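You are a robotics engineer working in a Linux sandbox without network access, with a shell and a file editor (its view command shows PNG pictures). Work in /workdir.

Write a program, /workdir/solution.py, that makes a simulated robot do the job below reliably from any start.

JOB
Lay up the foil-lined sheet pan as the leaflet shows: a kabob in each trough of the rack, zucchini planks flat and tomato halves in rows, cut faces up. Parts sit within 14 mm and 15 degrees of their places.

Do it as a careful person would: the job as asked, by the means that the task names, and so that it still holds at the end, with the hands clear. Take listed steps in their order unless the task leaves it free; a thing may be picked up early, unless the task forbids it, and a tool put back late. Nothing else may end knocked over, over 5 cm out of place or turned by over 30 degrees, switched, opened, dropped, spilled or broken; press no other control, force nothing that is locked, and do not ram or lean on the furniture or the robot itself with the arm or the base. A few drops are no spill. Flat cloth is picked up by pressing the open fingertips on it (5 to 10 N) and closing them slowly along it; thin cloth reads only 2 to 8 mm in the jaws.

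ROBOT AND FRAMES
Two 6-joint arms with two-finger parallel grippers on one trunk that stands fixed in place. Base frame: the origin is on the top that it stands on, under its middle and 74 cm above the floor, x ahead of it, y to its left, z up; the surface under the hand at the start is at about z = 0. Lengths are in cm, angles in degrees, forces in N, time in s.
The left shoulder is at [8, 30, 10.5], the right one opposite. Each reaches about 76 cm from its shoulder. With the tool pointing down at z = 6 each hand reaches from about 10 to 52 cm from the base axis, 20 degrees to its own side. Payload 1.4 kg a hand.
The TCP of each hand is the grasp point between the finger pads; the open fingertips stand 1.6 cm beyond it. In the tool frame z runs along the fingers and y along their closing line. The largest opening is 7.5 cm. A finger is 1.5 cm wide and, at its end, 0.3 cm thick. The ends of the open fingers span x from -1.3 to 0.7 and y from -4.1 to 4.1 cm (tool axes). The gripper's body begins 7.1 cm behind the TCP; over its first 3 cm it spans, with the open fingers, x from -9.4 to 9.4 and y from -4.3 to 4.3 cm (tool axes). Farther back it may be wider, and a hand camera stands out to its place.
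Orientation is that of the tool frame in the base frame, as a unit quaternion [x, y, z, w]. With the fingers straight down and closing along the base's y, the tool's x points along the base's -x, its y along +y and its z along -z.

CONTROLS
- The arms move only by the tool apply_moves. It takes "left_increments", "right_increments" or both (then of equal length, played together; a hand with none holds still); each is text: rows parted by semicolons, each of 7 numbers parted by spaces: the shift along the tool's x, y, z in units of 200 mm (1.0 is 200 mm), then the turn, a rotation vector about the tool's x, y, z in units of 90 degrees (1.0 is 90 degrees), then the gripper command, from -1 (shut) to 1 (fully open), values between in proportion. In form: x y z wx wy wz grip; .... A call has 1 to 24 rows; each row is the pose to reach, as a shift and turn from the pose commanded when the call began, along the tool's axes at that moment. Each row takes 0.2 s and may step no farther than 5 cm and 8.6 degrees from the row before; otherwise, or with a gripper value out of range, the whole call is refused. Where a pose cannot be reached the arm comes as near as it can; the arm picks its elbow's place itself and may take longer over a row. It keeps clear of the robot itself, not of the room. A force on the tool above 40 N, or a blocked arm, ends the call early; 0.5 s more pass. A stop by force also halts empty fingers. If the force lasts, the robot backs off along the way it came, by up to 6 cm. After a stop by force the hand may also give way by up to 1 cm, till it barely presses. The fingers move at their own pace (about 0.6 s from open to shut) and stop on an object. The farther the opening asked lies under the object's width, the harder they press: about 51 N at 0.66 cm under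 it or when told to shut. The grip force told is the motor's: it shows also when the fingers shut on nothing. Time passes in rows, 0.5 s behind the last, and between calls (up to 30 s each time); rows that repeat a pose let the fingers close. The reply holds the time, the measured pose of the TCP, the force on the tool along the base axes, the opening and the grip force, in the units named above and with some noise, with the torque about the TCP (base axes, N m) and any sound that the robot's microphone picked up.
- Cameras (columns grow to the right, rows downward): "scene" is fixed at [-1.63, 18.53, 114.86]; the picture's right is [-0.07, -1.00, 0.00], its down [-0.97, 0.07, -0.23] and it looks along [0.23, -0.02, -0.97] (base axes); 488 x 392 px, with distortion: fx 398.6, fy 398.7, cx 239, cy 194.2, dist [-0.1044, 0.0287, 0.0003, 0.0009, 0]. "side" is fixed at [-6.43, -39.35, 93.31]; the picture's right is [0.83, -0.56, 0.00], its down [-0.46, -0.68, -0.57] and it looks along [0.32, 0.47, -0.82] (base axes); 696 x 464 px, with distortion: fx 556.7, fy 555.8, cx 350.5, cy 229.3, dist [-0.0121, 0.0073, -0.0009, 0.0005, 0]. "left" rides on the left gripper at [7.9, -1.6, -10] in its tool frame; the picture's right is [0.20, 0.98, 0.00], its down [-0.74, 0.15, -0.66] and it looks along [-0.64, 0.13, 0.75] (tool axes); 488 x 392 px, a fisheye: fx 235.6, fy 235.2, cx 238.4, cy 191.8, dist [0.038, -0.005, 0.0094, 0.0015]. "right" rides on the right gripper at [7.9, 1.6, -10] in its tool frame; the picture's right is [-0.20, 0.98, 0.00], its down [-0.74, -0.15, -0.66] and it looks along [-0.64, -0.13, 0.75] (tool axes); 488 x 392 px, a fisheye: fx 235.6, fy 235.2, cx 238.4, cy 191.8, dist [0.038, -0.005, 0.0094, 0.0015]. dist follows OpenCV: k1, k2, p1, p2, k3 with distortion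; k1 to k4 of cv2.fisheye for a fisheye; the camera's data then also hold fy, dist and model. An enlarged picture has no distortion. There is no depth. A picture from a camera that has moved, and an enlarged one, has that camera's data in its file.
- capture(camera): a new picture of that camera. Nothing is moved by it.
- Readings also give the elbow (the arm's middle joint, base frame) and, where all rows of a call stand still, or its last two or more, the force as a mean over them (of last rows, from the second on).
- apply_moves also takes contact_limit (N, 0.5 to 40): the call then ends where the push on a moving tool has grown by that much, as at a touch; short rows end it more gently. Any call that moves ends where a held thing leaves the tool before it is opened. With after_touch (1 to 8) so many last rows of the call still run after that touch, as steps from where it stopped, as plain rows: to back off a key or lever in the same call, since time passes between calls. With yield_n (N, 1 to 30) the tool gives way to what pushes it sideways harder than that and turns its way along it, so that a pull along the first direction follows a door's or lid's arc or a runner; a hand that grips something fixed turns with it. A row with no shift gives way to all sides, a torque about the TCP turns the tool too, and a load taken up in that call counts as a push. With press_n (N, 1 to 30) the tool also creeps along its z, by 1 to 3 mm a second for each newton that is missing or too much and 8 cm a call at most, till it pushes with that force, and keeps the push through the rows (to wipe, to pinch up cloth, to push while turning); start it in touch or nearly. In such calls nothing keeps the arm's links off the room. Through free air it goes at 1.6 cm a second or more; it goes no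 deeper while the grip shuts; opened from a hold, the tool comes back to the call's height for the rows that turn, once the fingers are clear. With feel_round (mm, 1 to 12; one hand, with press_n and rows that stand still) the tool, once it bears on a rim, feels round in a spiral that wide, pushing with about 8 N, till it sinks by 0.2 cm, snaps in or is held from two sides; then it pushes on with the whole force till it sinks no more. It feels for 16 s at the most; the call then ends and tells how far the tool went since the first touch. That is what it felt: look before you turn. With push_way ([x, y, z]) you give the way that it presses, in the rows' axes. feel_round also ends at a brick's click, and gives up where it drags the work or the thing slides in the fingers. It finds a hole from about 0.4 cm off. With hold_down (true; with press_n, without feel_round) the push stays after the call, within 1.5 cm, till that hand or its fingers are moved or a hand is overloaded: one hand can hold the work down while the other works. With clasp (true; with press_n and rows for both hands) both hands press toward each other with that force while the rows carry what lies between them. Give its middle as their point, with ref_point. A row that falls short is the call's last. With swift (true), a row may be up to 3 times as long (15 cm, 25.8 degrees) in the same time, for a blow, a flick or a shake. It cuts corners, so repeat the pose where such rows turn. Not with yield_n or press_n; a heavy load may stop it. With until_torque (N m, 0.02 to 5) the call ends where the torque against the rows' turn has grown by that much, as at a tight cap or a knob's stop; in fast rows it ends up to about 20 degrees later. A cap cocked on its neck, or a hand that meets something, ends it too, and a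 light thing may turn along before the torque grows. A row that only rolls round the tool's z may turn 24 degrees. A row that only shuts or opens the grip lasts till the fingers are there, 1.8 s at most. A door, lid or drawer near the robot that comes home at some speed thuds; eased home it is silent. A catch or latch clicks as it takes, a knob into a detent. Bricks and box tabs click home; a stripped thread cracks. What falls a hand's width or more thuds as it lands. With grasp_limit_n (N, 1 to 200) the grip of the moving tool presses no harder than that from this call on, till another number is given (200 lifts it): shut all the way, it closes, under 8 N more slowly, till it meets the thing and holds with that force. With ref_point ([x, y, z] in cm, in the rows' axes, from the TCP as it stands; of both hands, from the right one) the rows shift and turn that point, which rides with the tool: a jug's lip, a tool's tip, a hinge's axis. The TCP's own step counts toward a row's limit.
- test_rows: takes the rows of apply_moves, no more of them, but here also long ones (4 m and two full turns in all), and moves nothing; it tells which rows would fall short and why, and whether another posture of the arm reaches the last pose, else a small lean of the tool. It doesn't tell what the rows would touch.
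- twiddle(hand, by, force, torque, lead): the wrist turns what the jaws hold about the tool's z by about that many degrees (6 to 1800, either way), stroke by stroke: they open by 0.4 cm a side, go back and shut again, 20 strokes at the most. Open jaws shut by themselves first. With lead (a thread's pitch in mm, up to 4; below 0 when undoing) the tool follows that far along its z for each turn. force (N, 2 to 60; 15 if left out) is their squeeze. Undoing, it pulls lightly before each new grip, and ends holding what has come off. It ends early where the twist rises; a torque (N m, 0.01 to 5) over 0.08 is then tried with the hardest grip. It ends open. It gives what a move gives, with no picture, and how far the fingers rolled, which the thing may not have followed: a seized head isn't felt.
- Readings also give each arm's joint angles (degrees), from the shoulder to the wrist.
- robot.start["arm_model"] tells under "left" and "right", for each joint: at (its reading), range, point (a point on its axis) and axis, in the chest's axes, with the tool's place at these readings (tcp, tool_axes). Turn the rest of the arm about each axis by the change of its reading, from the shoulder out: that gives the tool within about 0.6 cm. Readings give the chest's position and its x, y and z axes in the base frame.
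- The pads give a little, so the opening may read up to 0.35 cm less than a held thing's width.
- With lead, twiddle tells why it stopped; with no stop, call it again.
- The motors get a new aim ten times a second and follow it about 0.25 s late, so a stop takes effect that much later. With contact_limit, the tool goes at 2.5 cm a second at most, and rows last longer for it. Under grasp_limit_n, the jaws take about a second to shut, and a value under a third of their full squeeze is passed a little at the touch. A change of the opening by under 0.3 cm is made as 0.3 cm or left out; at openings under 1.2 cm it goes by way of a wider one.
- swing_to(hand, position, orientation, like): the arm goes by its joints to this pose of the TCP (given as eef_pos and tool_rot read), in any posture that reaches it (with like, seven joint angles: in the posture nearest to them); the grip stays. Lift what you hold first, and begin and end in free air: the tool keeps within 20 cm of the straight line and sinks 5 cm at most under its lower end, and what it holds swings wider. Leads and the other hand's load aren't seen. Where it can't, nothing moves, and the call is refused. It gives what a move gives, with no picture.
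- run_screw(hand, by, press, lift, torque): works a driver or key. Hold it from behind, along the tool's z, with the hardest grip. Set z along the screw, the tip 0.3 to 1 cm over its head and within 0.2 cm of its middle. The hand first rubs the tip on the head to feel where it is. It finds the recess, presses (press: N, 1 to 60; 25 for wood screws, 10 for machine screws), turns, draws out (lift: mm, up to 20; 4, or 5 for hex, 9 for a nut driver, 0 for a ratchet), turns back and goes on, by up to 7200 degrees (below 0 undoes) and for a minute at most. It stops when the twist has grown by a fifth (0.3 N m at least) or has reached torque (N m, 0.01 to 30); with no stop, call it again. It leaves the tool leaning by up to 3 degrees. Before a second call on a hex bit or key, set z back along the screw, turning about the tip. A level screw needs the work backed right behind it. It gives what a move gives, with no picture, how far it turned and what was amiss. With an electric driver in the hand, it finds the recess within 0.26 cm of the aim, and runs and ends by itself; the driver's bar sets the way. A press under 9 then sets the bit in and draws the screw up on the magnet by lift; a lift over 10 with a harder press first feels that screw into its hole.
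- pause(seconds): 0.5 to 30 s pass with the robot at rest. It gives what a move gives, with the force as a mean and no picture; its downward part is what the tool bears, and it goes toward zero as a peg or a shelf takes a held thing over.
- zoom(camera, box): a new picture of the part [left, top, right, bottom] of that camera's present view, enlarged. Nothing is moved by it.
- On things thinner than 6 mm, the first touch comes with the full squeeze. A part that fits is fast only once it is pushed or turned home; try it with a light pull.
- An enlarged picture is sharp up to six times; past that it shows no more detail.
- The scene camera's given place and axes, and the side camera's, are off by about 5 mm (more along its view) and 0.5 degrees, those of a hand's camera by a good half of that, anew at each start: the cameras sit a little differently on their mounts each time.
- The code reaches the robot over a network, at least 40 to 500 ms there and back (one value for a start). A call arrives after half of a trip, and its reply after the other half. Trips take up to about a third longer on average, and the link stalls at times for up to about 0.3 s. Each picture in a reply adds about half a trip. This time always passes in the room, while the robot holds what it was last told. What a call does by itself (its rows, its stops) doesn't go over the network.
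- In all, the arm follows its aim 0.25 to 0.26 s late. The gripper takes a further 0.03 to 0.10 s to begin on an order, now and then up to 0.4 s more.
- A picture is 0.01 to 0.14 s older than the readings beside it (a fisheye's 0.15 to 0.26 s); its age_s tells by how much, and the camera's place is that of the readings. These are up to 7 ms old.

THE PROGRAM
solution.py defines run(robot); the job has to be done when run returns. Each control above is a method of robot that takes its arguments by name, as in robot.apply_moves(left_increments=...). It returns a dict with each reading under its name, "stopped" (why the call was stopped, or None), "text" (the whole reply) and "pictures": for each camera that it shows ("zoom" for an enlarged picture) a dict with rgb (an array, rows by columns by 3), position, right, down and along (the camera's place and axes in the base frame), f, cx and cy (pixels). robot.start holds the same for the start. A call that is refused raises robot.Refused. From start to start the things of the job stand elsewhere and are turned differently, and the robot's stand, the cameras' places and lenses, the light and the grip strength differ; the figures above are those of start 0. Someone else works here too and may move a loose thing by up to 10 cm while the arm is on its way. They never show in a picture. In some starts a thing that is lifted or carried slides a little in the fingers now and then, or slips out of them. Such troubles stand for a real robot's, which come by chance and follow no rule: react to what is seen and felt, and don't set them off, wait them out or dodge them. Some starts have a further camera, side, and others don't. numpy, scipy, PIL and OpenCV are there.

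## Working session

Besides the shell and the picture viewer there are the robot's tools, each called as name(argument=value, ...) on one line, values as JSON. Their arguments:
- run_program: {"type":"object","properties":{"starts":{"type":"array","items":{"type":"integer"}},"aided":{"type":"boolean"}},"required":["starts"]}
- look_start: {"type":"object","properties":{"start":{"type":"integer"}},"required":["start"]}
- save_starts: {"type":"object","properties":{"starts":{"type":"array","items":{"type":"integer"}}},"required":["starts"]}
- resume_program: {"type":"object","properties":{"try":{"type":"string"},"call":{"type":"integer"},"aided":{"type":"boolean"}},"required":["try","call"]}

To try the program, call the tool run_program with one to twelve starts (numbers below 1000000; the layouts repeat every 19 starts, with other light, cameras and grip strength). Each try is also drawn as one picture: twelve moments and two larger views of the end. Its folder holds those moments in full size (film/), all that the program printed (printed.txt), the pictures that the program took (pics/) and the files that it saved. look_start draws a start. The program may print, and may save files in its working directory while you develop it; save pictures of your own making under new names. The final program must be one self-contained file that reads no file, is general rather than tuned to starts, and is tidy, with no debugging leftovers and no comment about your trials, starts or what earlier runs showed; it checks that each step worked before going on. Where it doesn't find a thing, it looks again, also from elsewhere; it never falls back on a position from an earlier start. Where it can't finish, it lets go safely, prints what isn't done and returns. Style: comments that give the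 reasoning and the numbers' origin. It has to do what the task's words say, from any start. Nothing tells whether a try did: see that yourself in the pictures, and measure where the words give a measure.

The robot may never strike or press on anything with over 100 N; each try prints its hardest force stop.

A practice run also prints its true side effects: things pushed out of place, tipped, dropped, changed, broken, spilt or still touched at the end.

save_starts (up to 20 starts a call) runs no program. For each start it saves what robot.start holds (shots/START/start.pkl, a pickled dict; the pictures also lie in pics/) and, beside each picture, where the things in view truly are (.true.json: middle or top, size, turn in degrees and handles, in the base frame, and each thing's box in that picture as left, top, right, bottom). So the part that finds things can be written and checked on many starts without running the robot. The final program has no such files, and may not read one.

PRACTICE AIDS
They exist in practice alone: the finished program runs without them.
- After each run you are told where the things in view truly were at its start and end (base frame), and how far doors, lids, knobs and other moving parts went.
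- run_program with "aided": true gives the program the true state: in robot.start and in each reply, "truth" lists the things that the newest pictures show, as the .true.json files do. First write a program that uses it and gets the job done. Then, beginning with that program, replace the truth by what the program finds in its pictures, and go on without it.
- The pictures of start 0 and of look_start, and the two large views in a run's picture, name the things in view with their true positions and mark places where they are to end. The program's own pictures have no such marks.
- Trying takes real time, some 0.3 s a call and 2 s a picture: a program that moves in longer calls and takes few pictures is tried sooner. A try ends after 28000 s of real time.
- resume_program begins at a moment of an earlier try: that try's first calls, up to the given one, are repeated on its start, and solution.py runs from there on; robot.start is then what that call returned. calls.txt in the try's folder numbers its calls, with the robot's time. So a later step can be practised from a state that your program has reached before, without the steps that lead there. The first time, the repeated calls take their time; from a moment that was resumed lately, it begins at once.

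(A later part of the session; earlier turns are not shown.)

```bash
cd /workdir && cat src/p6*.py
```

```text
# ---------------------------------------------------------------- the job

# Places in the pan's frame (x away from the robot, y to the left), measured off the leaflet's
# drawing "from above". The kabobs' places are the rack's troughs.
PLACES = {'rack': [(0, 8.5)],
          'plank': [(x, -3.65) for x in (7.4, 2.47, -2.47, -7.4)],
          'tomato': [(x, -11.8) for x in (6.5, 0, -6.5)]}
COUNT = {'rack': 1, 'kabob': 4, 'plank': 4, 'tomato': 3}
# The grip's least opening and its force (N). Food dents from 7 N, and the jaws pass a low limit
# at the touch; an opening 0.6 cm under the width bounds that, and still lets a loss be felt.
SQUEEZE = {'rack': (2.6, 30), 'kabob': (2.5, 5), 'plank': (3.1, 5)}
TOUCH = 8           # N; well above what the joints' friction shows in a slow move
# Where the arms wait (azimuth outwards, radius): behind the work, or else spread to either side.
PARKS = ((125, 22), (20, 36), (75, 19))
ROUNDS = 60         # twelve moves do the job; the rest is for relays and mishaps


class Job:
    def __init__(self, robot):
        self.robot = robot
        self.hands = [Hand(robot, side) for side in ('left', 'right')]
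        self.scene = View(robot.start['pictures']['scene'])
        self.things, self.towel = [], np.zeros((0, 3))
        self.moves = collections.Counter()              # made so far for each step
        self.failed = []                                # the grasps of moves that went wrong
        self.close_views = []                           # of a spot where a thing was looked for in vain
        self.hindered = None                            # the thing for which the last move made room

    def all(self, kind):
        return [thing for thing in self.things if thing.kind == kind]

    def others(self, thing):
        return [other for other in self.things if other is not thing]

    def relief(self, without=None):
        return Relief(self.others(without), self.towel)

    # ---- looking

    def zoom(self, centre, half):
        """An enlarged scene picture of the counter round the centre."""
        uv = self.scene.project(np.c_[grid((-1, 1), (-1, 1)) * half + centre, np.full(4, 2.)])
        frame = np.array(self.scene.free.shape[::-1])
        size = frame * min((np.ptp(uv, axis=0) / frame).max(), 1)
        corner = np.clip((uv.min(0) + uv.max(0) - size) / 2, 0, frame - size)
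        box = [int(value) for value in (*corner, *(corner + size))]
        return View(self.robot.zoom(camera='scene', box=box)['pictures']['zoom'])

    def overview(self, park):
        for hand in self.hands:
            self.park(hand, *park)
        return [self.zoom((x, y), (24, 28)) for x in (14, 52) for y in (-36, 6, 48)]

    def survey(self):
        """Finds everything afresh."""
        views, expected = self.overview(PARKS[0]), self.all('rack')
        self.things = []
        self.towel = self.note(views, expected)

    def note(self, views, racks=()):
        """Adds what the views show and is not known yet. Returns the points that the towel covers."""
        if not self.all('pan'):
            self.things = find_fixtures(views)
        for expected in [] if self.all('rack') else [*racks, None]:
            # A close picture of where the rack should be, or else of wherever it seems to be.
            rough = expected or find_rack(views, self.things, Chart(.2, (0, -24), (64, 76)), range(0, 180, 3))[0]
            close = self.zoom(rough.p[:2], (15, 15))
            rack, match = find_rack([close], self.things, Chart(.08, rough.p[:2] - 16, rough.p[:2] + 16),
                                    rough.yaw + np.arange(-4, 4.1, .8), expected)
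            dbg_rack(self, close, rack, match, self.things)                                    #D
            if match > (1.4 if expected else 1.1):
                self.things.append(rack)
                break
        food, towel = find_food(views, self.things)
        self.things += [thing for thing in food if all(norm(thing.p - other.p) > 2.5 for other in self.all(thing.kind))]
        dbg_survey(self, views)                                                                #D
        return towel

    def other_views(self):
        """Views from elsewhere: with the arms parked differently, then from each hand all round it."""
        while self.close_views:
            yield [self.close_views.pop()]
        for park in PARKS[1:]:
            yield self.overview(park)
        for hand, other in (self.hands, self.hands[::-1]):
            self.park(other, *PARKS[0])
            for azimuth, (radius, yaw) in itertools.product((-70, -25, 20, 65), ((20, -80), (30, 0))):
                if self.look_from(hand, *hand.station(azimuth, radius, 15, yaw)):
                    view = hand.picture()
                    hand.locate(view, self.things)
                    yield [hand.in_room(view)]

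    def search(self, kind, count):
        """Looks on until that many things of the kind are known."""
        log('SEARCH', kind)                                                                    #D
        for views in self.other_views():
            self.note(views)
            if len(self.all(kind)) >= count:
                break
        for hand in self.hands:
            self.park(hand, *PARKS[0])

    # ---- moving

    def travel(self, hand, p, R, relief, load=None):
        """Through the air to the pose; with a load it goes low and slowly."""
        points = finger_points(hand.width)
        points, margin = (points, 2.) if load is None else (np.vstack([points, load.hull()]), 1.)
        poses = route(hand, hand.pose(), (p, R), relief, points, margin)
        if poses is None:
            raise Stopped('there is no clear way')
        hand.follow(poses[1:-1:2] + poses[-1:] if load is None else poses, 3.8 if load is None else 2.2)

    def look_from(self, hand, p, R):
        """Takes the empty hand there, if it can."""
        try:
            self.travel(hand, p, R, self.relief())
        except Stopped:
            return False
        return True

    def park(self, hand, azimuth, radius):
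        station = hand.station(azimuth, radius, 13)
        if norm(hand.pose()[0] - station[0]) > 3 and not self.look_from(hand, *station):
            p, R = hand.pose()                          # from a tight spot, the way out is backwards
            hand.follow([(p + back(R, 4), R)], 1.)
            self.travel(hand, *station, self.relief())
        if hand.grip < 1:
            hand.jaws(OPEN)                             # after a grip, the jaws are exact again only from here

    def calibrate(self, hand):
        """Looks at the platter and the pan from a few sides, to learn the arm's errors."""
        foot = FOOT_AXIS[hand.side]
        platter = min(self.all('platter') or self.all('pan'), key=lambda thing: norm(thing.p - foot))
        between = (platter.p + self.all('pan')[0].p) / 2
        for centre, yaw, tilt in ((platter.p, 0, 0), (platter.p, 70, 10), (between, 0, 20), (between, -70, 0)):
            away = (centre - foot)[:2]
            p = np.r_[foot[:2] + away * np.clip(norm(away), 24, 38) / norm(away), 10]
            if self.look_from(hand, p, tool_axes(heading(away) + yaw, tilt)):
                hand.locate(hand.picture(), self.things)
        self.park(hand, *PARKS[0])

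    def take(self, thing, grasp):
        """Picks the thing up. Returns its pose in the tool's frame."""
        hand, kind = grasp.hand, thing.kind
        hand.jaws(grasp.opening)
        self.travel(hand, grasp.p + back(grasp.R, HOVER), grasp.R, self.relief())
        view = hand.picture()
        hand.locate(view, self.things)
        view = hand.in_room(view)
        slack = spread([.2, .2, .1], [1, 1, 1.5]) if kind == 'rack' else spread([.5, .5, .15], [1.5, 1.5, 5])
        if thing.R[2, 2] < .9999:                       # on an edge, its height and tilt are only guessed
            slack = slack + spread([0, 0, .25], [3, 3, 0])
        motion = best_fit(view, [thing], thing.p, slack, 4)[0]
        seen = thing.moved(motion, thing.p)
        support = view.support(seen)[0]
        dbg_seen(hand, view, seen, motion, support)                                            #D
        again = any(norm(failed.p - grasp.p) < 3 for failed in self.failed)
        if support < (.35 if again else .5):            # surveyed here twice, it is just hard to see
            self.close_views = [view]
            raise Stopped('it is no longer where it was')
        self.close_views = []
        swing = about(2, 0 if kind == 'tomato' else np.degrees(motion[5]))
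        p, R = seen.p + swing @ (grasp.p - thing.p), swing @ grasp.R
        hand.arrive(p + back(R, HOVER - 1), R, .2, 1.5)
        hand.arrive(p + back(R, .7), R, .2, 1., contact_limit=TOUCH)
        dbg_force(hand, p + back(R, .7))                                                       #D
        hand.arrive(p, R, .12, .5, contact_limit=TOUCH)
        dbg_force(hand, p)                                                                     #D
        if kind == 'tomato':
            hand.creep(GRIPS[kind][0])
        else:
            hand.jaws(*SQUEEZE[kind])
        log('shut', hand.width, hand.force)                                                    #D
        if not hand.holds():
            raise Stopped('the jaws closed on nothing')
        p, R = hand.pose()
        seen = seen.moved(np.r_[np.zeros(5), np.radians(grasp.skew)], p + R[:, 2])
        held = Thing(kind, (seen.p - p) @ R, R.T @ seen.R)
        held.p[1] = -grasp.style.across                 # the jaws centre it
        hand.follow([(p + LIFT * UP, R), (p + LIFT * UP + back(R, HOVER - LIFT), R)], 1.)
        return self.inspect(hand, held)[0]

    def inspect(self, hand, held):
        """How the thing lies in the fingers now, and the view with the thing masked out."""
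        if not hand.holds():
            raise Stopped('it slipped out of the fingers')
        view = hand.picture()
        guess, pads = Thing(held.kind, held.p + hand.finger_shift(), held.R), hand.finger_shift() + [0, 0, .7]
        slack = spread([.3, .15, .2], [3, 3, 1]) if held.kind == 'rack' else spread([.5, .12, .3], [5, 8, 3])
        motion = best_fit(view, [guess], pads, slack, 6)[0]
        seen = guess.moved(motion, pads)
        support = view.support(seen)[0]
        dbg_seen(hand, view, seen, motion, support)                                            #D
        if support > .4:
            held = Thing(held.kind, seen.p - hand.finger_shift(), seen.R)
        return held, view.masked(seen.hull())

    def put(self, thing, held, grasp, place):
        """Carries the held thing to the place and lets it go there."""
        hand, relief = grasp.hand, self.relief(thing)
        p, R = release_pose(held, grasp, place, relief)
        self.travel(hand, p + HOVER * UP, R, relief, held)
        held, view = self.inspect(hand, held)
        hand.locate(view, self.others(thing))
        log('  pan support', np.array(hand.in_room(view).support(self.all('pan')[0])))          #D
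        p, R = release_pose(held, grasp, place, relief)
        hand.arrive(p + (HOVER - .5) * UP, R, .2, 1.5)
        hand.arrive(p + .7 * UP, R, .2, 1., contact_limit=TOUCH)
        dbg_force(hand, p + .7 * UP)                                                           #D
        with contextlib.suppress(Stopped):              # a touch this low is the seat itself
            hand.arrive(p, R, .12, .5, contact_limit=TOUCH)
        dbg_force(hand, p)                                                                     #D
        self.things = self.others(thing) + [place]
        self.let_go(hand)

    def let_go(self, hand):
        """Opens just enough not to touch the neighbours, and draws back along the fingers."""
        hand.jaws(hand.width + .7)
        log('opened', hand.width)                                                              #D
        p, R = hand.pose()
        hand.follow([(p + back(R, max(7 - p[2], 1)), R)], 1.2)

    def carry_out(self, plan):
        """Makes the move. After a mishap the hand ends empty and clear, ready for a new survey."""
        hand, held = plan.take.hand, None
        try:
            held = self.take(plan.thing, plan.take)
            self.put(plan.thing, held, plan.put, plan.place)
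        except Stopped as reason:
            print(f'The {plan.thing.kind} needs another try: {reason}.')
            self.failed.append(plan.take)
            if held is not None and hand.holds():
                with contextlib.suppress(Stopped):      # back where it came from
                    return self.put(plan.thing, held, plan.take, plan.thing)
            with contextlib.suppress(Stopped):
                if hand.holds():                        # or at least down onto whatever is below
                    p, R = hand.pose()
                    hand.follow([(np.r_[p[:2], plan.take.p[2]], R)], .5, contact_limit=4)
            self.let_go(hand)

    # ---- deciding

    def places(self, kind):
        pan = self.all('pan')[0]
        if kind == 'kabob':
            rack = self.all('rack')[0]
            spots = sorted((rack.p + y * rack.R[:, 1] for y in ROWS), key=lambda p: -p[0])
            return [rest([pan, rack], kind, p[:2], rack.yaw) for p in spots]
        return [rest([pan], kind, (pan.p + pan.R @ [x, y, 0])[:2], pan.yaw + 90) for x, y in PLACES[kind]]

    def state(self, kind):
        """The step's empty places, far ones first, and its things that are not in place.

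        While a step is in hand, its things must lie well within the 1.4 cm and 15 degrees that
        are allowed. Later on, or after some tries, only what is near those limits is mended.
        """
        fussy = self.moves[kind] < COUNT[kind] + 5 and not any(self.moves[later] for later in STEPS[STEPS.index(kind) + 1:])
        shift, degrees = ((.6, 3) if fussy else (1.1, 6)) if kind == 'rack' else ((.8, 9) if fussy else (1.15, 12))

        def fits(thing, place):
            return (norm((thing.p - place.p)[:2]) < shift
                    and (kind == 'tomato' or abs(wrap(thing.yaw - place.yaw, 180)) < degrees))

        places, things = self.places(kind), self.all(kind)
        return ([place for place in places if not any(fits(thing, place) for thing in things)],
                [thing for thing in things if not any(fits(thing, place) for place in places)])

    def choose(self, options):
        """The best plan that has a clear way. A grasp counts as dearer for each time that it failed."""
        def cost(plan):
            return plan.cost + sum(norm(failed.p - plan.take.p) < 2 and norm(turn_vector(failed.R.T @ plan.take.R)) < .1
                                   for failed in self.failed)

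        doubtful = None
        for plan in sorted(options, key=cost)[:40]:
            hand, take, put = plan.take.hand, plan.take, plan.put
            fingers = finger_points(take.opening)
            load = np.vstack([fingers, (plan.thing.hull() - take.p) @ take.R])
            above = take.p + back(take.R, HOVER), take.R
            there = route(hand, hand.pose(), above, self.relief(), fingers, 2.)
            onward = there and route(hand, above, (put.p + HOVER * UP, put.R), self.relief(plan.thing), load, 1.)
            if onward:
                # A little lower and wider than planned, since the close look will still shift the grasp.
                poses = [*thinned(there, 10), (take.p - .3 * UP, take.R), above, *thinned(onward, 10), (put.p, put.R)]
                if hand.would_reach(poses, take.opening + .8):
                    return plan
                log('  doubtful', plan.thing.p, np.array(take.style))                          #D
                doubtful = doubtful or plan
        return doubtful

    def deliveries(self, loose, empty):
        """Plans that bring a loose thing towards an empty place."""
        for thing in loose:
            things = self.others(thing)
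            free = [place for place in empty if not crowding(things, place, .2)]
            if free and not (thing.kind == 'rack' and crowding(things, thing, .1)):
                # Filling from the far side, the hand never has to pass over what it has laid.
                place = min(free, key=lambda place: norm(place.p - thing.p))
                place = place if norm(place.p - thing.p) < 4 else free[0]
                for plan in plans(self.hands, things, self.relief(thing), thing, place)[:12]:
                    yield plan._replace(cost=plan.cost + norm(thing.p - place.p) / 10)

    def plan_step(self, empty, loose):
        """The next move of a step: a thing to an empty place, or else a hindrance out of its way."""
        plan = self.choose(self.deliveries(loose, empty))
        for margin, thing in itertools.product((.2, 1.5, 4., 12.), loose):
            if plan is not None:
                break
            spots = [thing] + empty
            near = {other for spot in spots for other in crowding(self.others(thing), spot, margin) if other.kind in FOOD}
            cleared = copy.copy(self)
            cleared.things = [other for other in self.things if other not in near]
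            if near and cleared.choose(cleared.deliveries([thing], empty)):
                self.hindered = thing
                plan = self.choose(
                    option for other in near
                    for option in plans(self.hands, self.others(other), self.relief(other), other, None,
                                        lambda aside: not crowding(spots, aside, margin + 1))[:4])
        return plan

    def next_move(self):
        """The next move in the leaflet's order. None if all is done, or nothing more can be."""
        hindered, self.hindered = self.hindered, None
        if hindered is not None and self.all('rack'):   # it goes first, or its hindrance would come back
            empty, loose = self.state(hindered.kind)
            loose = [thing for thing in loose if norm(thing.p - hindered.p) < 3]
            if empty and loose:
                return self.plan_step(empty, loose)
        for kind in STEPS:
            empty, loose = self.state(kind)
            if empty and not loose:
                self.search(kind, len(self.all(kind)) + 1)
                empty, loose = self.state(kind)
            if empty:
                self.moves[kind] += 1
                return self.plan_step(empty, loose)
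        return None

    def work(self):
        for number in range(ROUNDS + 1):
            self.survey()
            if not self.all('pan'):
                self.search('pan', 1)
            if not self.all('pan'):
                raise Stopped('the pan is not to be seen')
            if number == 0:
                for hand in self.hands:
                    self.calibrate(hand)
                continue
            plan = self.next_move() if number < ROUNDS else None
            if plan is None:
                return
            log('MOVE', plan.thing.kind, plan.thing.p, plan.thing.yaw, '->', plan.place.p, plan.take.hand.side, np.array(plan.take.style), 'lean', tool_angles(plan.take.R)[2], 'skew', plan.take.skew, plan.take.opening, plan.take.cost, plan.put.cost)  #D
            self.carry_out(plan)

    def report(self):
        ready = self.all('pan') and self.all('rack')
        lacking = {kind: len(self.state(kind)[0]) if ready else COUNT[kind] for kind in STEPS}
        if any(lacking.values()):
            print('Not in place: ' + ', '.join(f'{count} x {kind}' for kind, count in lacking.items() if count))
        else:
            print('The pan is laid up as the leaflet shows.')


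def run(robot):
    job = Job(robot)
    try:
        job.work()
    except Stopped as reason:
        print(f'Giving up: {reason}.')
    job.report()
```

```bash
cd /workdir && cat k4.py k5.py && cat src/p3*.py && cat st.sh
```

```text
import collections,random
def bulk(robot,variants,N,side='right',seed=2):
    out=open('log.txt','w');T=[0];rng=np.random.default_rng(seed)
    h=Hand(robot,side);p0,R0=h.p.copy(),h.R.copy();c0=p0+.6*R0[:,2];y0,t0,l0=tool_angles(R0)
    def j(w,rows=1,**k):
        r=robot.apply_moves(**{side+'_increments':'; '.join('0 0 0 0 0 0 %.5f'%(2*w/7.5-1) for i in range(rows))},**k)
        h.take(r);h.grip=grip_for(w);return r
    def W(r): return r[side+'_grip_width']
    def F(r): return r[side+'_gripper_force']
    def s(r): return '%d'%round(100*W(r))+('/%.0f'%F(r) if F(r)>.6 else '')+('!' if r['stopped'] else '')
    robot.pause(seconds=.7);dent=0;res={v:[] for v in variants}
    for rep in range(N):
        for v in variants:
            if rng.random()<.7: j(h.width+.7)
            j(7.5)
            R=tool_axes(y0+rng.uniform(-8,8),t0+rng.uniform(-6,6),l0+rng.uniform(-3,3));p=c0-.6*R[:,2]+rng.uniform(-1,1,3)*[.2,.2,.12]
            h.grip=grip_for(6.6)
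            try: h.follow([(p,R)],2)
            except Stopped: pass
            seq=[]
            for w in v:
                asked=w-dent if w>0 else h.width+w
                seq.append(j(asked))
            c=seq[-1];e=j(asked,2)
            t=','.join(s(a) for a in seq[-2:])+('>'+s(e) if abs(W(e)-W(c))>.045 or abs(F(e)-F(c))>1.5 or e['stopped'] else '')
            if F(e)<.5 and W(e)<4.54-dent:
                dent+=.47;t+=' DENT%d'%rep
            res[v].append(t)
            if dent>.4: break
        if dent>.4: break
    for v in variants: print(v,len(res[v]),' '.join('%s:%d'%a for a in collections.Counter(res[v]).most_common()),file=out,flush=True)
    j(7.5)
def run(robot): bulk(robot,[(5.1,4.78,4.62),(5.1,4.78,4.56)],130,seed=3)

# ---------------------------------------------------------------- finding things

class Chart:
    """A raster over the counter as far as the arms reach; rows run along x, columns along y."""
    LOW, HIGH = np.array([-16., -76.]), np.array([80., 88.])

    def __init__(self, cell, low=LOW, high=HIGH):
        self.cell, self.low = cell, np.array(low, float)
        self.shape = tuple(np.ceil((np.array(high) - self.low) / cell).astype(int))

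    def place(self, index):
        return self.low + np.array(index) * self.cell

    def index(self, points):
        return np.clip(np.round((points[..., :2] - self.low) / self.cell).astype(int), 0, np.array(self.shape) - 1)

    def points(self, z):
        return np.dstack([self.place(np.indices(self.shape).transpose(1, 2, 0)), np.full(self.shape, z)])

    def paint(self, points):
        mask = np.zeros(self.shape, np.uint8)
        corners = np.round((points[:, 1::-1] - self.low[::-1]) / self.cell * 8).astype(np.int32)
        cv2.fillConvexPoly(mask, cv2.convexHull(corners), 1, shift=3)
        return mask > 0

    def disc(self, radius):
        n = int(radius / self.cell + .5)
        return cv2.getStructuringElement(cv2.MORPH_ELLIPSE, (2 * n + 1, 2 * n + 1))

    def mosaic(self, views, names, z):
        """The views' maps laid on the plane at height z, each cell from the view it is deepest in,
        and which cells are seen at all."""
        points, depth = self.points(z), np.zeros(self.shape)
        out = {name: np.zeros(self.shape, np.float32) for name in names}
        for view in views:
            uv = view.project(points)
            margin = view.margin(uv) * (sample(view.free, uv) > .99)
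            take = margin > depth
            depth[take] = margin[take]
            for name in names:
                out[name][take] = sample(view.maps[name], uv)[take]
        return out, depth > 0

    def match(self, image, pattern, radius, yaws):
        """Best score and yaw per cell for a pattern (x, y -> weights) that is turned through the yaws."""
        n = int(radius / self.cell)
        x, y = np.mgrid[-n:n + 1, -n:n + 1] * self.cell
        best, best_yaw = np.full(self.shape, -9, np.float32), np.zeros(self.shape)
        for yaw in yaws:
            c, s = np.cos(np.radians(yaw)), np.sin(np.radians(yaw))
            score = cv2.filter2D(image, -1, pattern(c * x + s * y, c * y - s * x).astype(np.float32),
                                 borderType=cv2.BORDER_CONSTANT)
            best_yaw[score > best] = yaw
            best = np.maximum(best, score)
        return best, best_yaw

    def peaks(self, score, yaws, least, apart, most):
        score = score.copy()
        for _ in range(most):
            i = np.unravel_index(score.argmax(), self.shape)
            if score[i] < least:
                return
            yield self.place(i), yaws[i]
            cv2.circle(score, (int(i[1]), int(i[0])), int(apart / self.cell), -9, -1)


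def box_pattern(a, b, radius, inner, outer, weight=1.):
    """A rounded box: the mean over a band inside its edge, less that over a band outside."""
    def pattern(x, y):
        x, y = np.abs(x) - a + radius, np.abs(y) - b + radius
        d = np.hypot(np.maximum(x, 0), np.maximum(y, 0)) + np.minimum(np.maximum(x, y), 0) - radius
        inside, outside = (d > inner[0]) & (d < inner[1]), (d > outer[0]) & (d < outer[1])
        return inside / inside.sum() - weight * outside / outside.sum()
    return pattern


def leaflet_pattern(x, y):
    """The foot of the card: pale above its front edge, wood before it and beside its corners."""
    inside = (x > .3) & (x < 2) & (np.abs(y) < 20.5)
    before = (x < -.3) & (x > -2) & (np.abs(y) < 20.5)
    beside = (x > -.3) & (x < 2) & (np.abs(y) > 21.8) & (np.abs(y) < 25)
    return inside / inside.sum() - .7 * before / before.sum() - .3 * beside / beside.sum()


def clearest(views, thing):
    """The view that holds the thing deepest inside its frame."""
    return max(views, key=lambda view: np.sort(view.margin(view.project(thing.hull())))[len(HULL[thing.kind]) // 8])


def settle(views, thing, shift=.6, degrees=5):
    """The thing, slid and turned on its support to suit the picture, and its outline's support."""
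    view = clearest(views, thing)
    cov = spread([shift, shift, .01], [.01, .01, degrees])
    thing = thing.moved(fit(view, [thing], thing.p, cov, (5, 4, 3, 2, 1.5))[0], thing.p)
    support, seen = view.support(thing)
    return thing, support * min(1, seen / .6)


def find_fixtures(views):
    """The pan by its glittering rim; the platters and the leaflet as large pale shapes on the wood."""
    chart = Chart(.5)
    maps = chart.mosaic(views, ['pale', 'foil', 'glitter'], 1.5)[0]
    maps['foil'] = (maps['foil'] + maps['glitter']) / 2                 # a platter is pale too
    found = []
    for kind, pattern, radius, yaws, count in (
            ('pan', box_pattern(12.3, 17.2, 1.8, (-1.6, -.2), (.4, 1.8)), 24, range(-44, 45, 3), 1),
            ('platter', box_pattern(11.5, 14.5, 1.8, (-1.8, -.3), (.3, 1.8)), 21, range(0, 180, 3), 2),
            ('leaflet', leaflet_pattern, 26, range(-20, 21, 2), 1)):
        score, best_yaw = chart.match(maps[COLOUR[kind]], pattern, radius, yaws)
        for other in found:
            score[norm(chart.points(0)[..., :2] - other.p[:2]) < 13] = 0
            if kind == 'leaflet' and other.kind == 'pan':
                # It stands behind the pan; the foot of the wall behind it looks much the same.
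                score[np.abs(chart.points(0)[..., 0] - other.p[0] - 20) > 14] = 0
        for xy, yaw in chart.peaks(score, best_yaw, .35, 18, count):
            found.append(settle(views, Thing(kind, [*xy, HALF_HEIGHT[kind]], about(2, yaw)), .8, 2)[0])
    return found


def floor_at(things, points):
    """Height of what a thing would rest on: the counter, a platter, the pan or their rims."""
    z = np.zeros(points.shape[:-1])
    for thing in things:
        if thing.kind in TRAYS:
            a, b, floor, rim, slope = TRAYS[thing.kind]
            q = np.abs(thing.local(points))
            inside = np.minimum(a - q[..., 0], b - q[..., 1])
            z = np.maximum(z, (inside > 0) * (floor + (rim - floor) * (1 - ramp(inside, *slope))))
    return z


SLOPES = grid(*[np.linspace(-.4, .4, 41)] * 2)


def rest(things, kind, xy, yaw):
    """A thing of that kind lying there, as low as it can: tilted where an edge holds up one end."""
    thing = Thing(kind, [*xy, 0], about(2, yaw))
    under = UNDERSIDE[kind]
    points = under @ thing.R.T + thing.p
    z = floor_at(things, points)
    for rack in things:
        if rack.kind == 'rack' and kind != 'rack':
            x, y, _ = np.abs(rack.local(points)).T
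            top = np.where(np.abs(y[:, None] - ROWS).min(1) < .8, TROUGH_Z, RIM_Z - .1)
            z = np.where((x < 6.3) & (y < 8.7), rack.p[2] + np.where(x > 5.85, 1.3, top), z)
    slopes = SLOPES if np.ptp(z) > .02 else np.zeros((1, 2))
    heights = (z - under[:, 2] - slopes @ under[:, :2].T).max(1)
    best = (heights + .3 * norm(slopes)).argmin()       # in doubt, level
    return Thing(kind, [*xy, heights[best]], thing.R @ turn([slopes[best, 1], -slopes[best, 0], 0]))


def rack_cues(light, red, cell):
    """Maps of the signs that the rack's middle is at a cell, its troughs running down the rows.

    Bright streaks in the troughs are straight edges just like the rims, and stronger. So it also
    counts that the troughs are streaked and smooth (or hold kabobs) and the gaps between them are
    not, and that the end plates end where they should.
    """
    def cells(length):
        return int(length / cell) | 1

    def slope(image):
        return cv2.Sobel(image, -1, 1, 0, ksize=1) / cell

    def soften(strength, half):
        return strength / (strength + half)

    def mean_at(image, rows, columns, width=0):
        image = cv2.blur(image, (cells(width), 1))
        return np.mean([np.roll(image, (-round(r / cell), -round(c / cell)), (0, 1)) for r in rows for c in columns], 0)

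    straight = np.abs(cv2.blur(slope(light), (1, cells(10))))
    sharp = cv2.dilate(np.maximum(straight - cv2.blur(straight, (cells(.7), 1)), 0), np.ones((1, cells(.25))))
    across = slope(light.T).T
    rough = cv2.blur(soften(np.abs(cv2.GaussianBlur(across, (0, 0), .1 / cell)), .2) * (1 - red), (1, cells(9)))
    plates = soften(cv2.dilate(np.abs(cv2.blur(across, (cells(2.2), 1))), np.ones((cells(.4), 1))), .4)
    streaks = np.maximum(soften(straight, .4), cv2.blur(red, (1, cells(9))))
    gaps = (-9.4, -4.72, 0, 4.72, 9.4)
    return np.array([mean_at(soften(sharp, .2), [0], np.r_[ROWS - RIM_HALF, ROWS + RIM_HALF]),
                     mean_at(streaks, [0], ROWS, 2.8), mean_at(streaks, [0], gaps, 1.1),
                     mean_at(rough, [0], ROWS, 2.5), mean_at(rough, [0], gaps, 1.3),
                     mean_at(plates, (-6.05, 6.05), (-8.2, -4.7, 0, 4.7, 8.2)),
                     mean_at(plates, (-6.05, 6.05), (-10.9, 10.9))])


RACK_WEIGHTS = np.array([1, 1, -1, -2, 1.5, 1, -.5], np.float32)


def find_rack(views, fixtures, chart, yaws, expected=None):
    """The rack within the chart, and how well it matches. In doubt it is where it is expected."""
    maps = chart.mosaic(views, ['light', 'red'], 2.2)[0]
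    size = int(np.hypot(*chart.shape))
    found = []
    for yaw in yaws:
        M = cv2.getRotationMatrix2D((chart.shape[1] / 2, chart.shape[0] / 2), -yaw, 1)
        M[:, 2] += (size - np.array(chart.shape[::-1])) / 2
        turned = [cv2.warpAffine(image, M, (size, size), borderMode=cv2.BORDER_REPLICATE) for image in maps.values()]
        score = np.tensordot(RACK_WEIGHTS, rack_cues(*turned, chart.cell), 1)
        if expected is not None:
            at = M @ [*chart.index(expected.p)[::-1], 1]
            score += cv2.circle(np.zeros_like(score), (int(at[0]), int(at[1])), int(.7 / chart.cell), .25, -1)
        _, best, _, at = cv2.minMaxLoc(score)
        found.append((best, chart.place((cv2.invertAffineTransform(M) @ [*at, 1])[::-1]), yaw))
    best, xy, yaw = max(found, key=lambda item: item[0])
    return settle(views, rest(fixtures, 'rack', xy, yaw), .15, 1)[0], best


def find_food(views, fixtures):
    """Every kabob, plank and tomato in sight, and the points that the red-checked towel covers."""
    chart = Chart(.25)
    for card in fixtures:
        if card.kind == 'leaflet':                      # it hides things, and its drawings have the food's colours
            views = [view.masked(card.hull()) for view in views]
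    maps, seen = chart.mosaic(views, ['red', 'green'], 2.)
    candidates = []
    for kind, pattern, yaws in (
            ('tomato', box_pattern(2.4, 2.4, 2.4, (-9, -.4), (.5, 1.1), .7), [0]),
            ('kabob', box_pattern(5.2, 1.55, 1.55, (-9, -.3), (.4, 1.), .7), range(0, 180, 10)),
            ('plank', box_pattern(4.5, 1.85, .3, (-9, -.3), (.3, .9), .7), range(0, 180, 10))):
        image = maps[COLOUR[kind]]
        score, best_yaw = chart.match(image, pattern, 7, yaws)
        for xy, yaw in chart.peaks(score, best_yaw, .3, 3.2, 14):
            thing, support = settle(views, rest(fixtures, kind, xy, yaw))
            area = chart.paint(thing.p + (thing.hull() - thing.p) * .85)
            fill = image[area].sum() / max(seen[area].sum(), .4 * area.sum(), 1)
            candidates.append((support * fill, rest(fixtures, kind, thing.p[:2], thing.yaw)))
    food, taken = [], np.zeros(chart.shape, bool)
    for quality, thing in sorted(candidates, key=lambda item: -item[0]):
        area = chart.paint(thing.hull())
        # Food rates 0.6 to 0.9, the towel's red checks 0.25 at most.
        if quality > .36 and taken[area].mean() < .4:
            thing.q = quality                                                                  #D
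            food.append(thing)
            taken |= area
    beside = cv2.dilate(taken.astype(np.uint8), chart.disc(2.5)) > 0
    for pan in fixtures:
        if pan.kind == 'pan':                           # the foil mirrors what lies on it
            beside |= chart.paint(pan.hull())
    red = cv2.morphologyEx(((maps['red'] > .6) & ~beside).astype(np.uint8), cv2.MORPH_OPEN, chart.disc(.5))
    count, labels, stats, _ = cv2.connectedComponentsWithStats(cv2.morphologyEx(red, cv2.MORPH_CLOSE, chart.disc(2)))
    large = [i for i in range(1, count) if stats[i, cv2.CC_STAT_AREA] * chart.cell ** 2 > 60]
    return food, chart.points(0)[np.isin(labels, large) & ~beside]
#!/bin/bash
# short status of runs
python3 ev.py "$@"
for r in "$@"; do echo "== $r calls $(tail -1 $r/log.txt | awk '{print $2" t "$1}') doubtful $(grep -c doubtful $r/log.txt) stopped $(grep -c STOPPED $r/log.txt) reach $(grep -c 'out of reach' $r/log.txt) sound $(grep -c 'TEXT.*sound' $r/log.txt)"; grep -v '^The pan is laid' $r/printed.txt | cut -c1-200 | head -8; done
```

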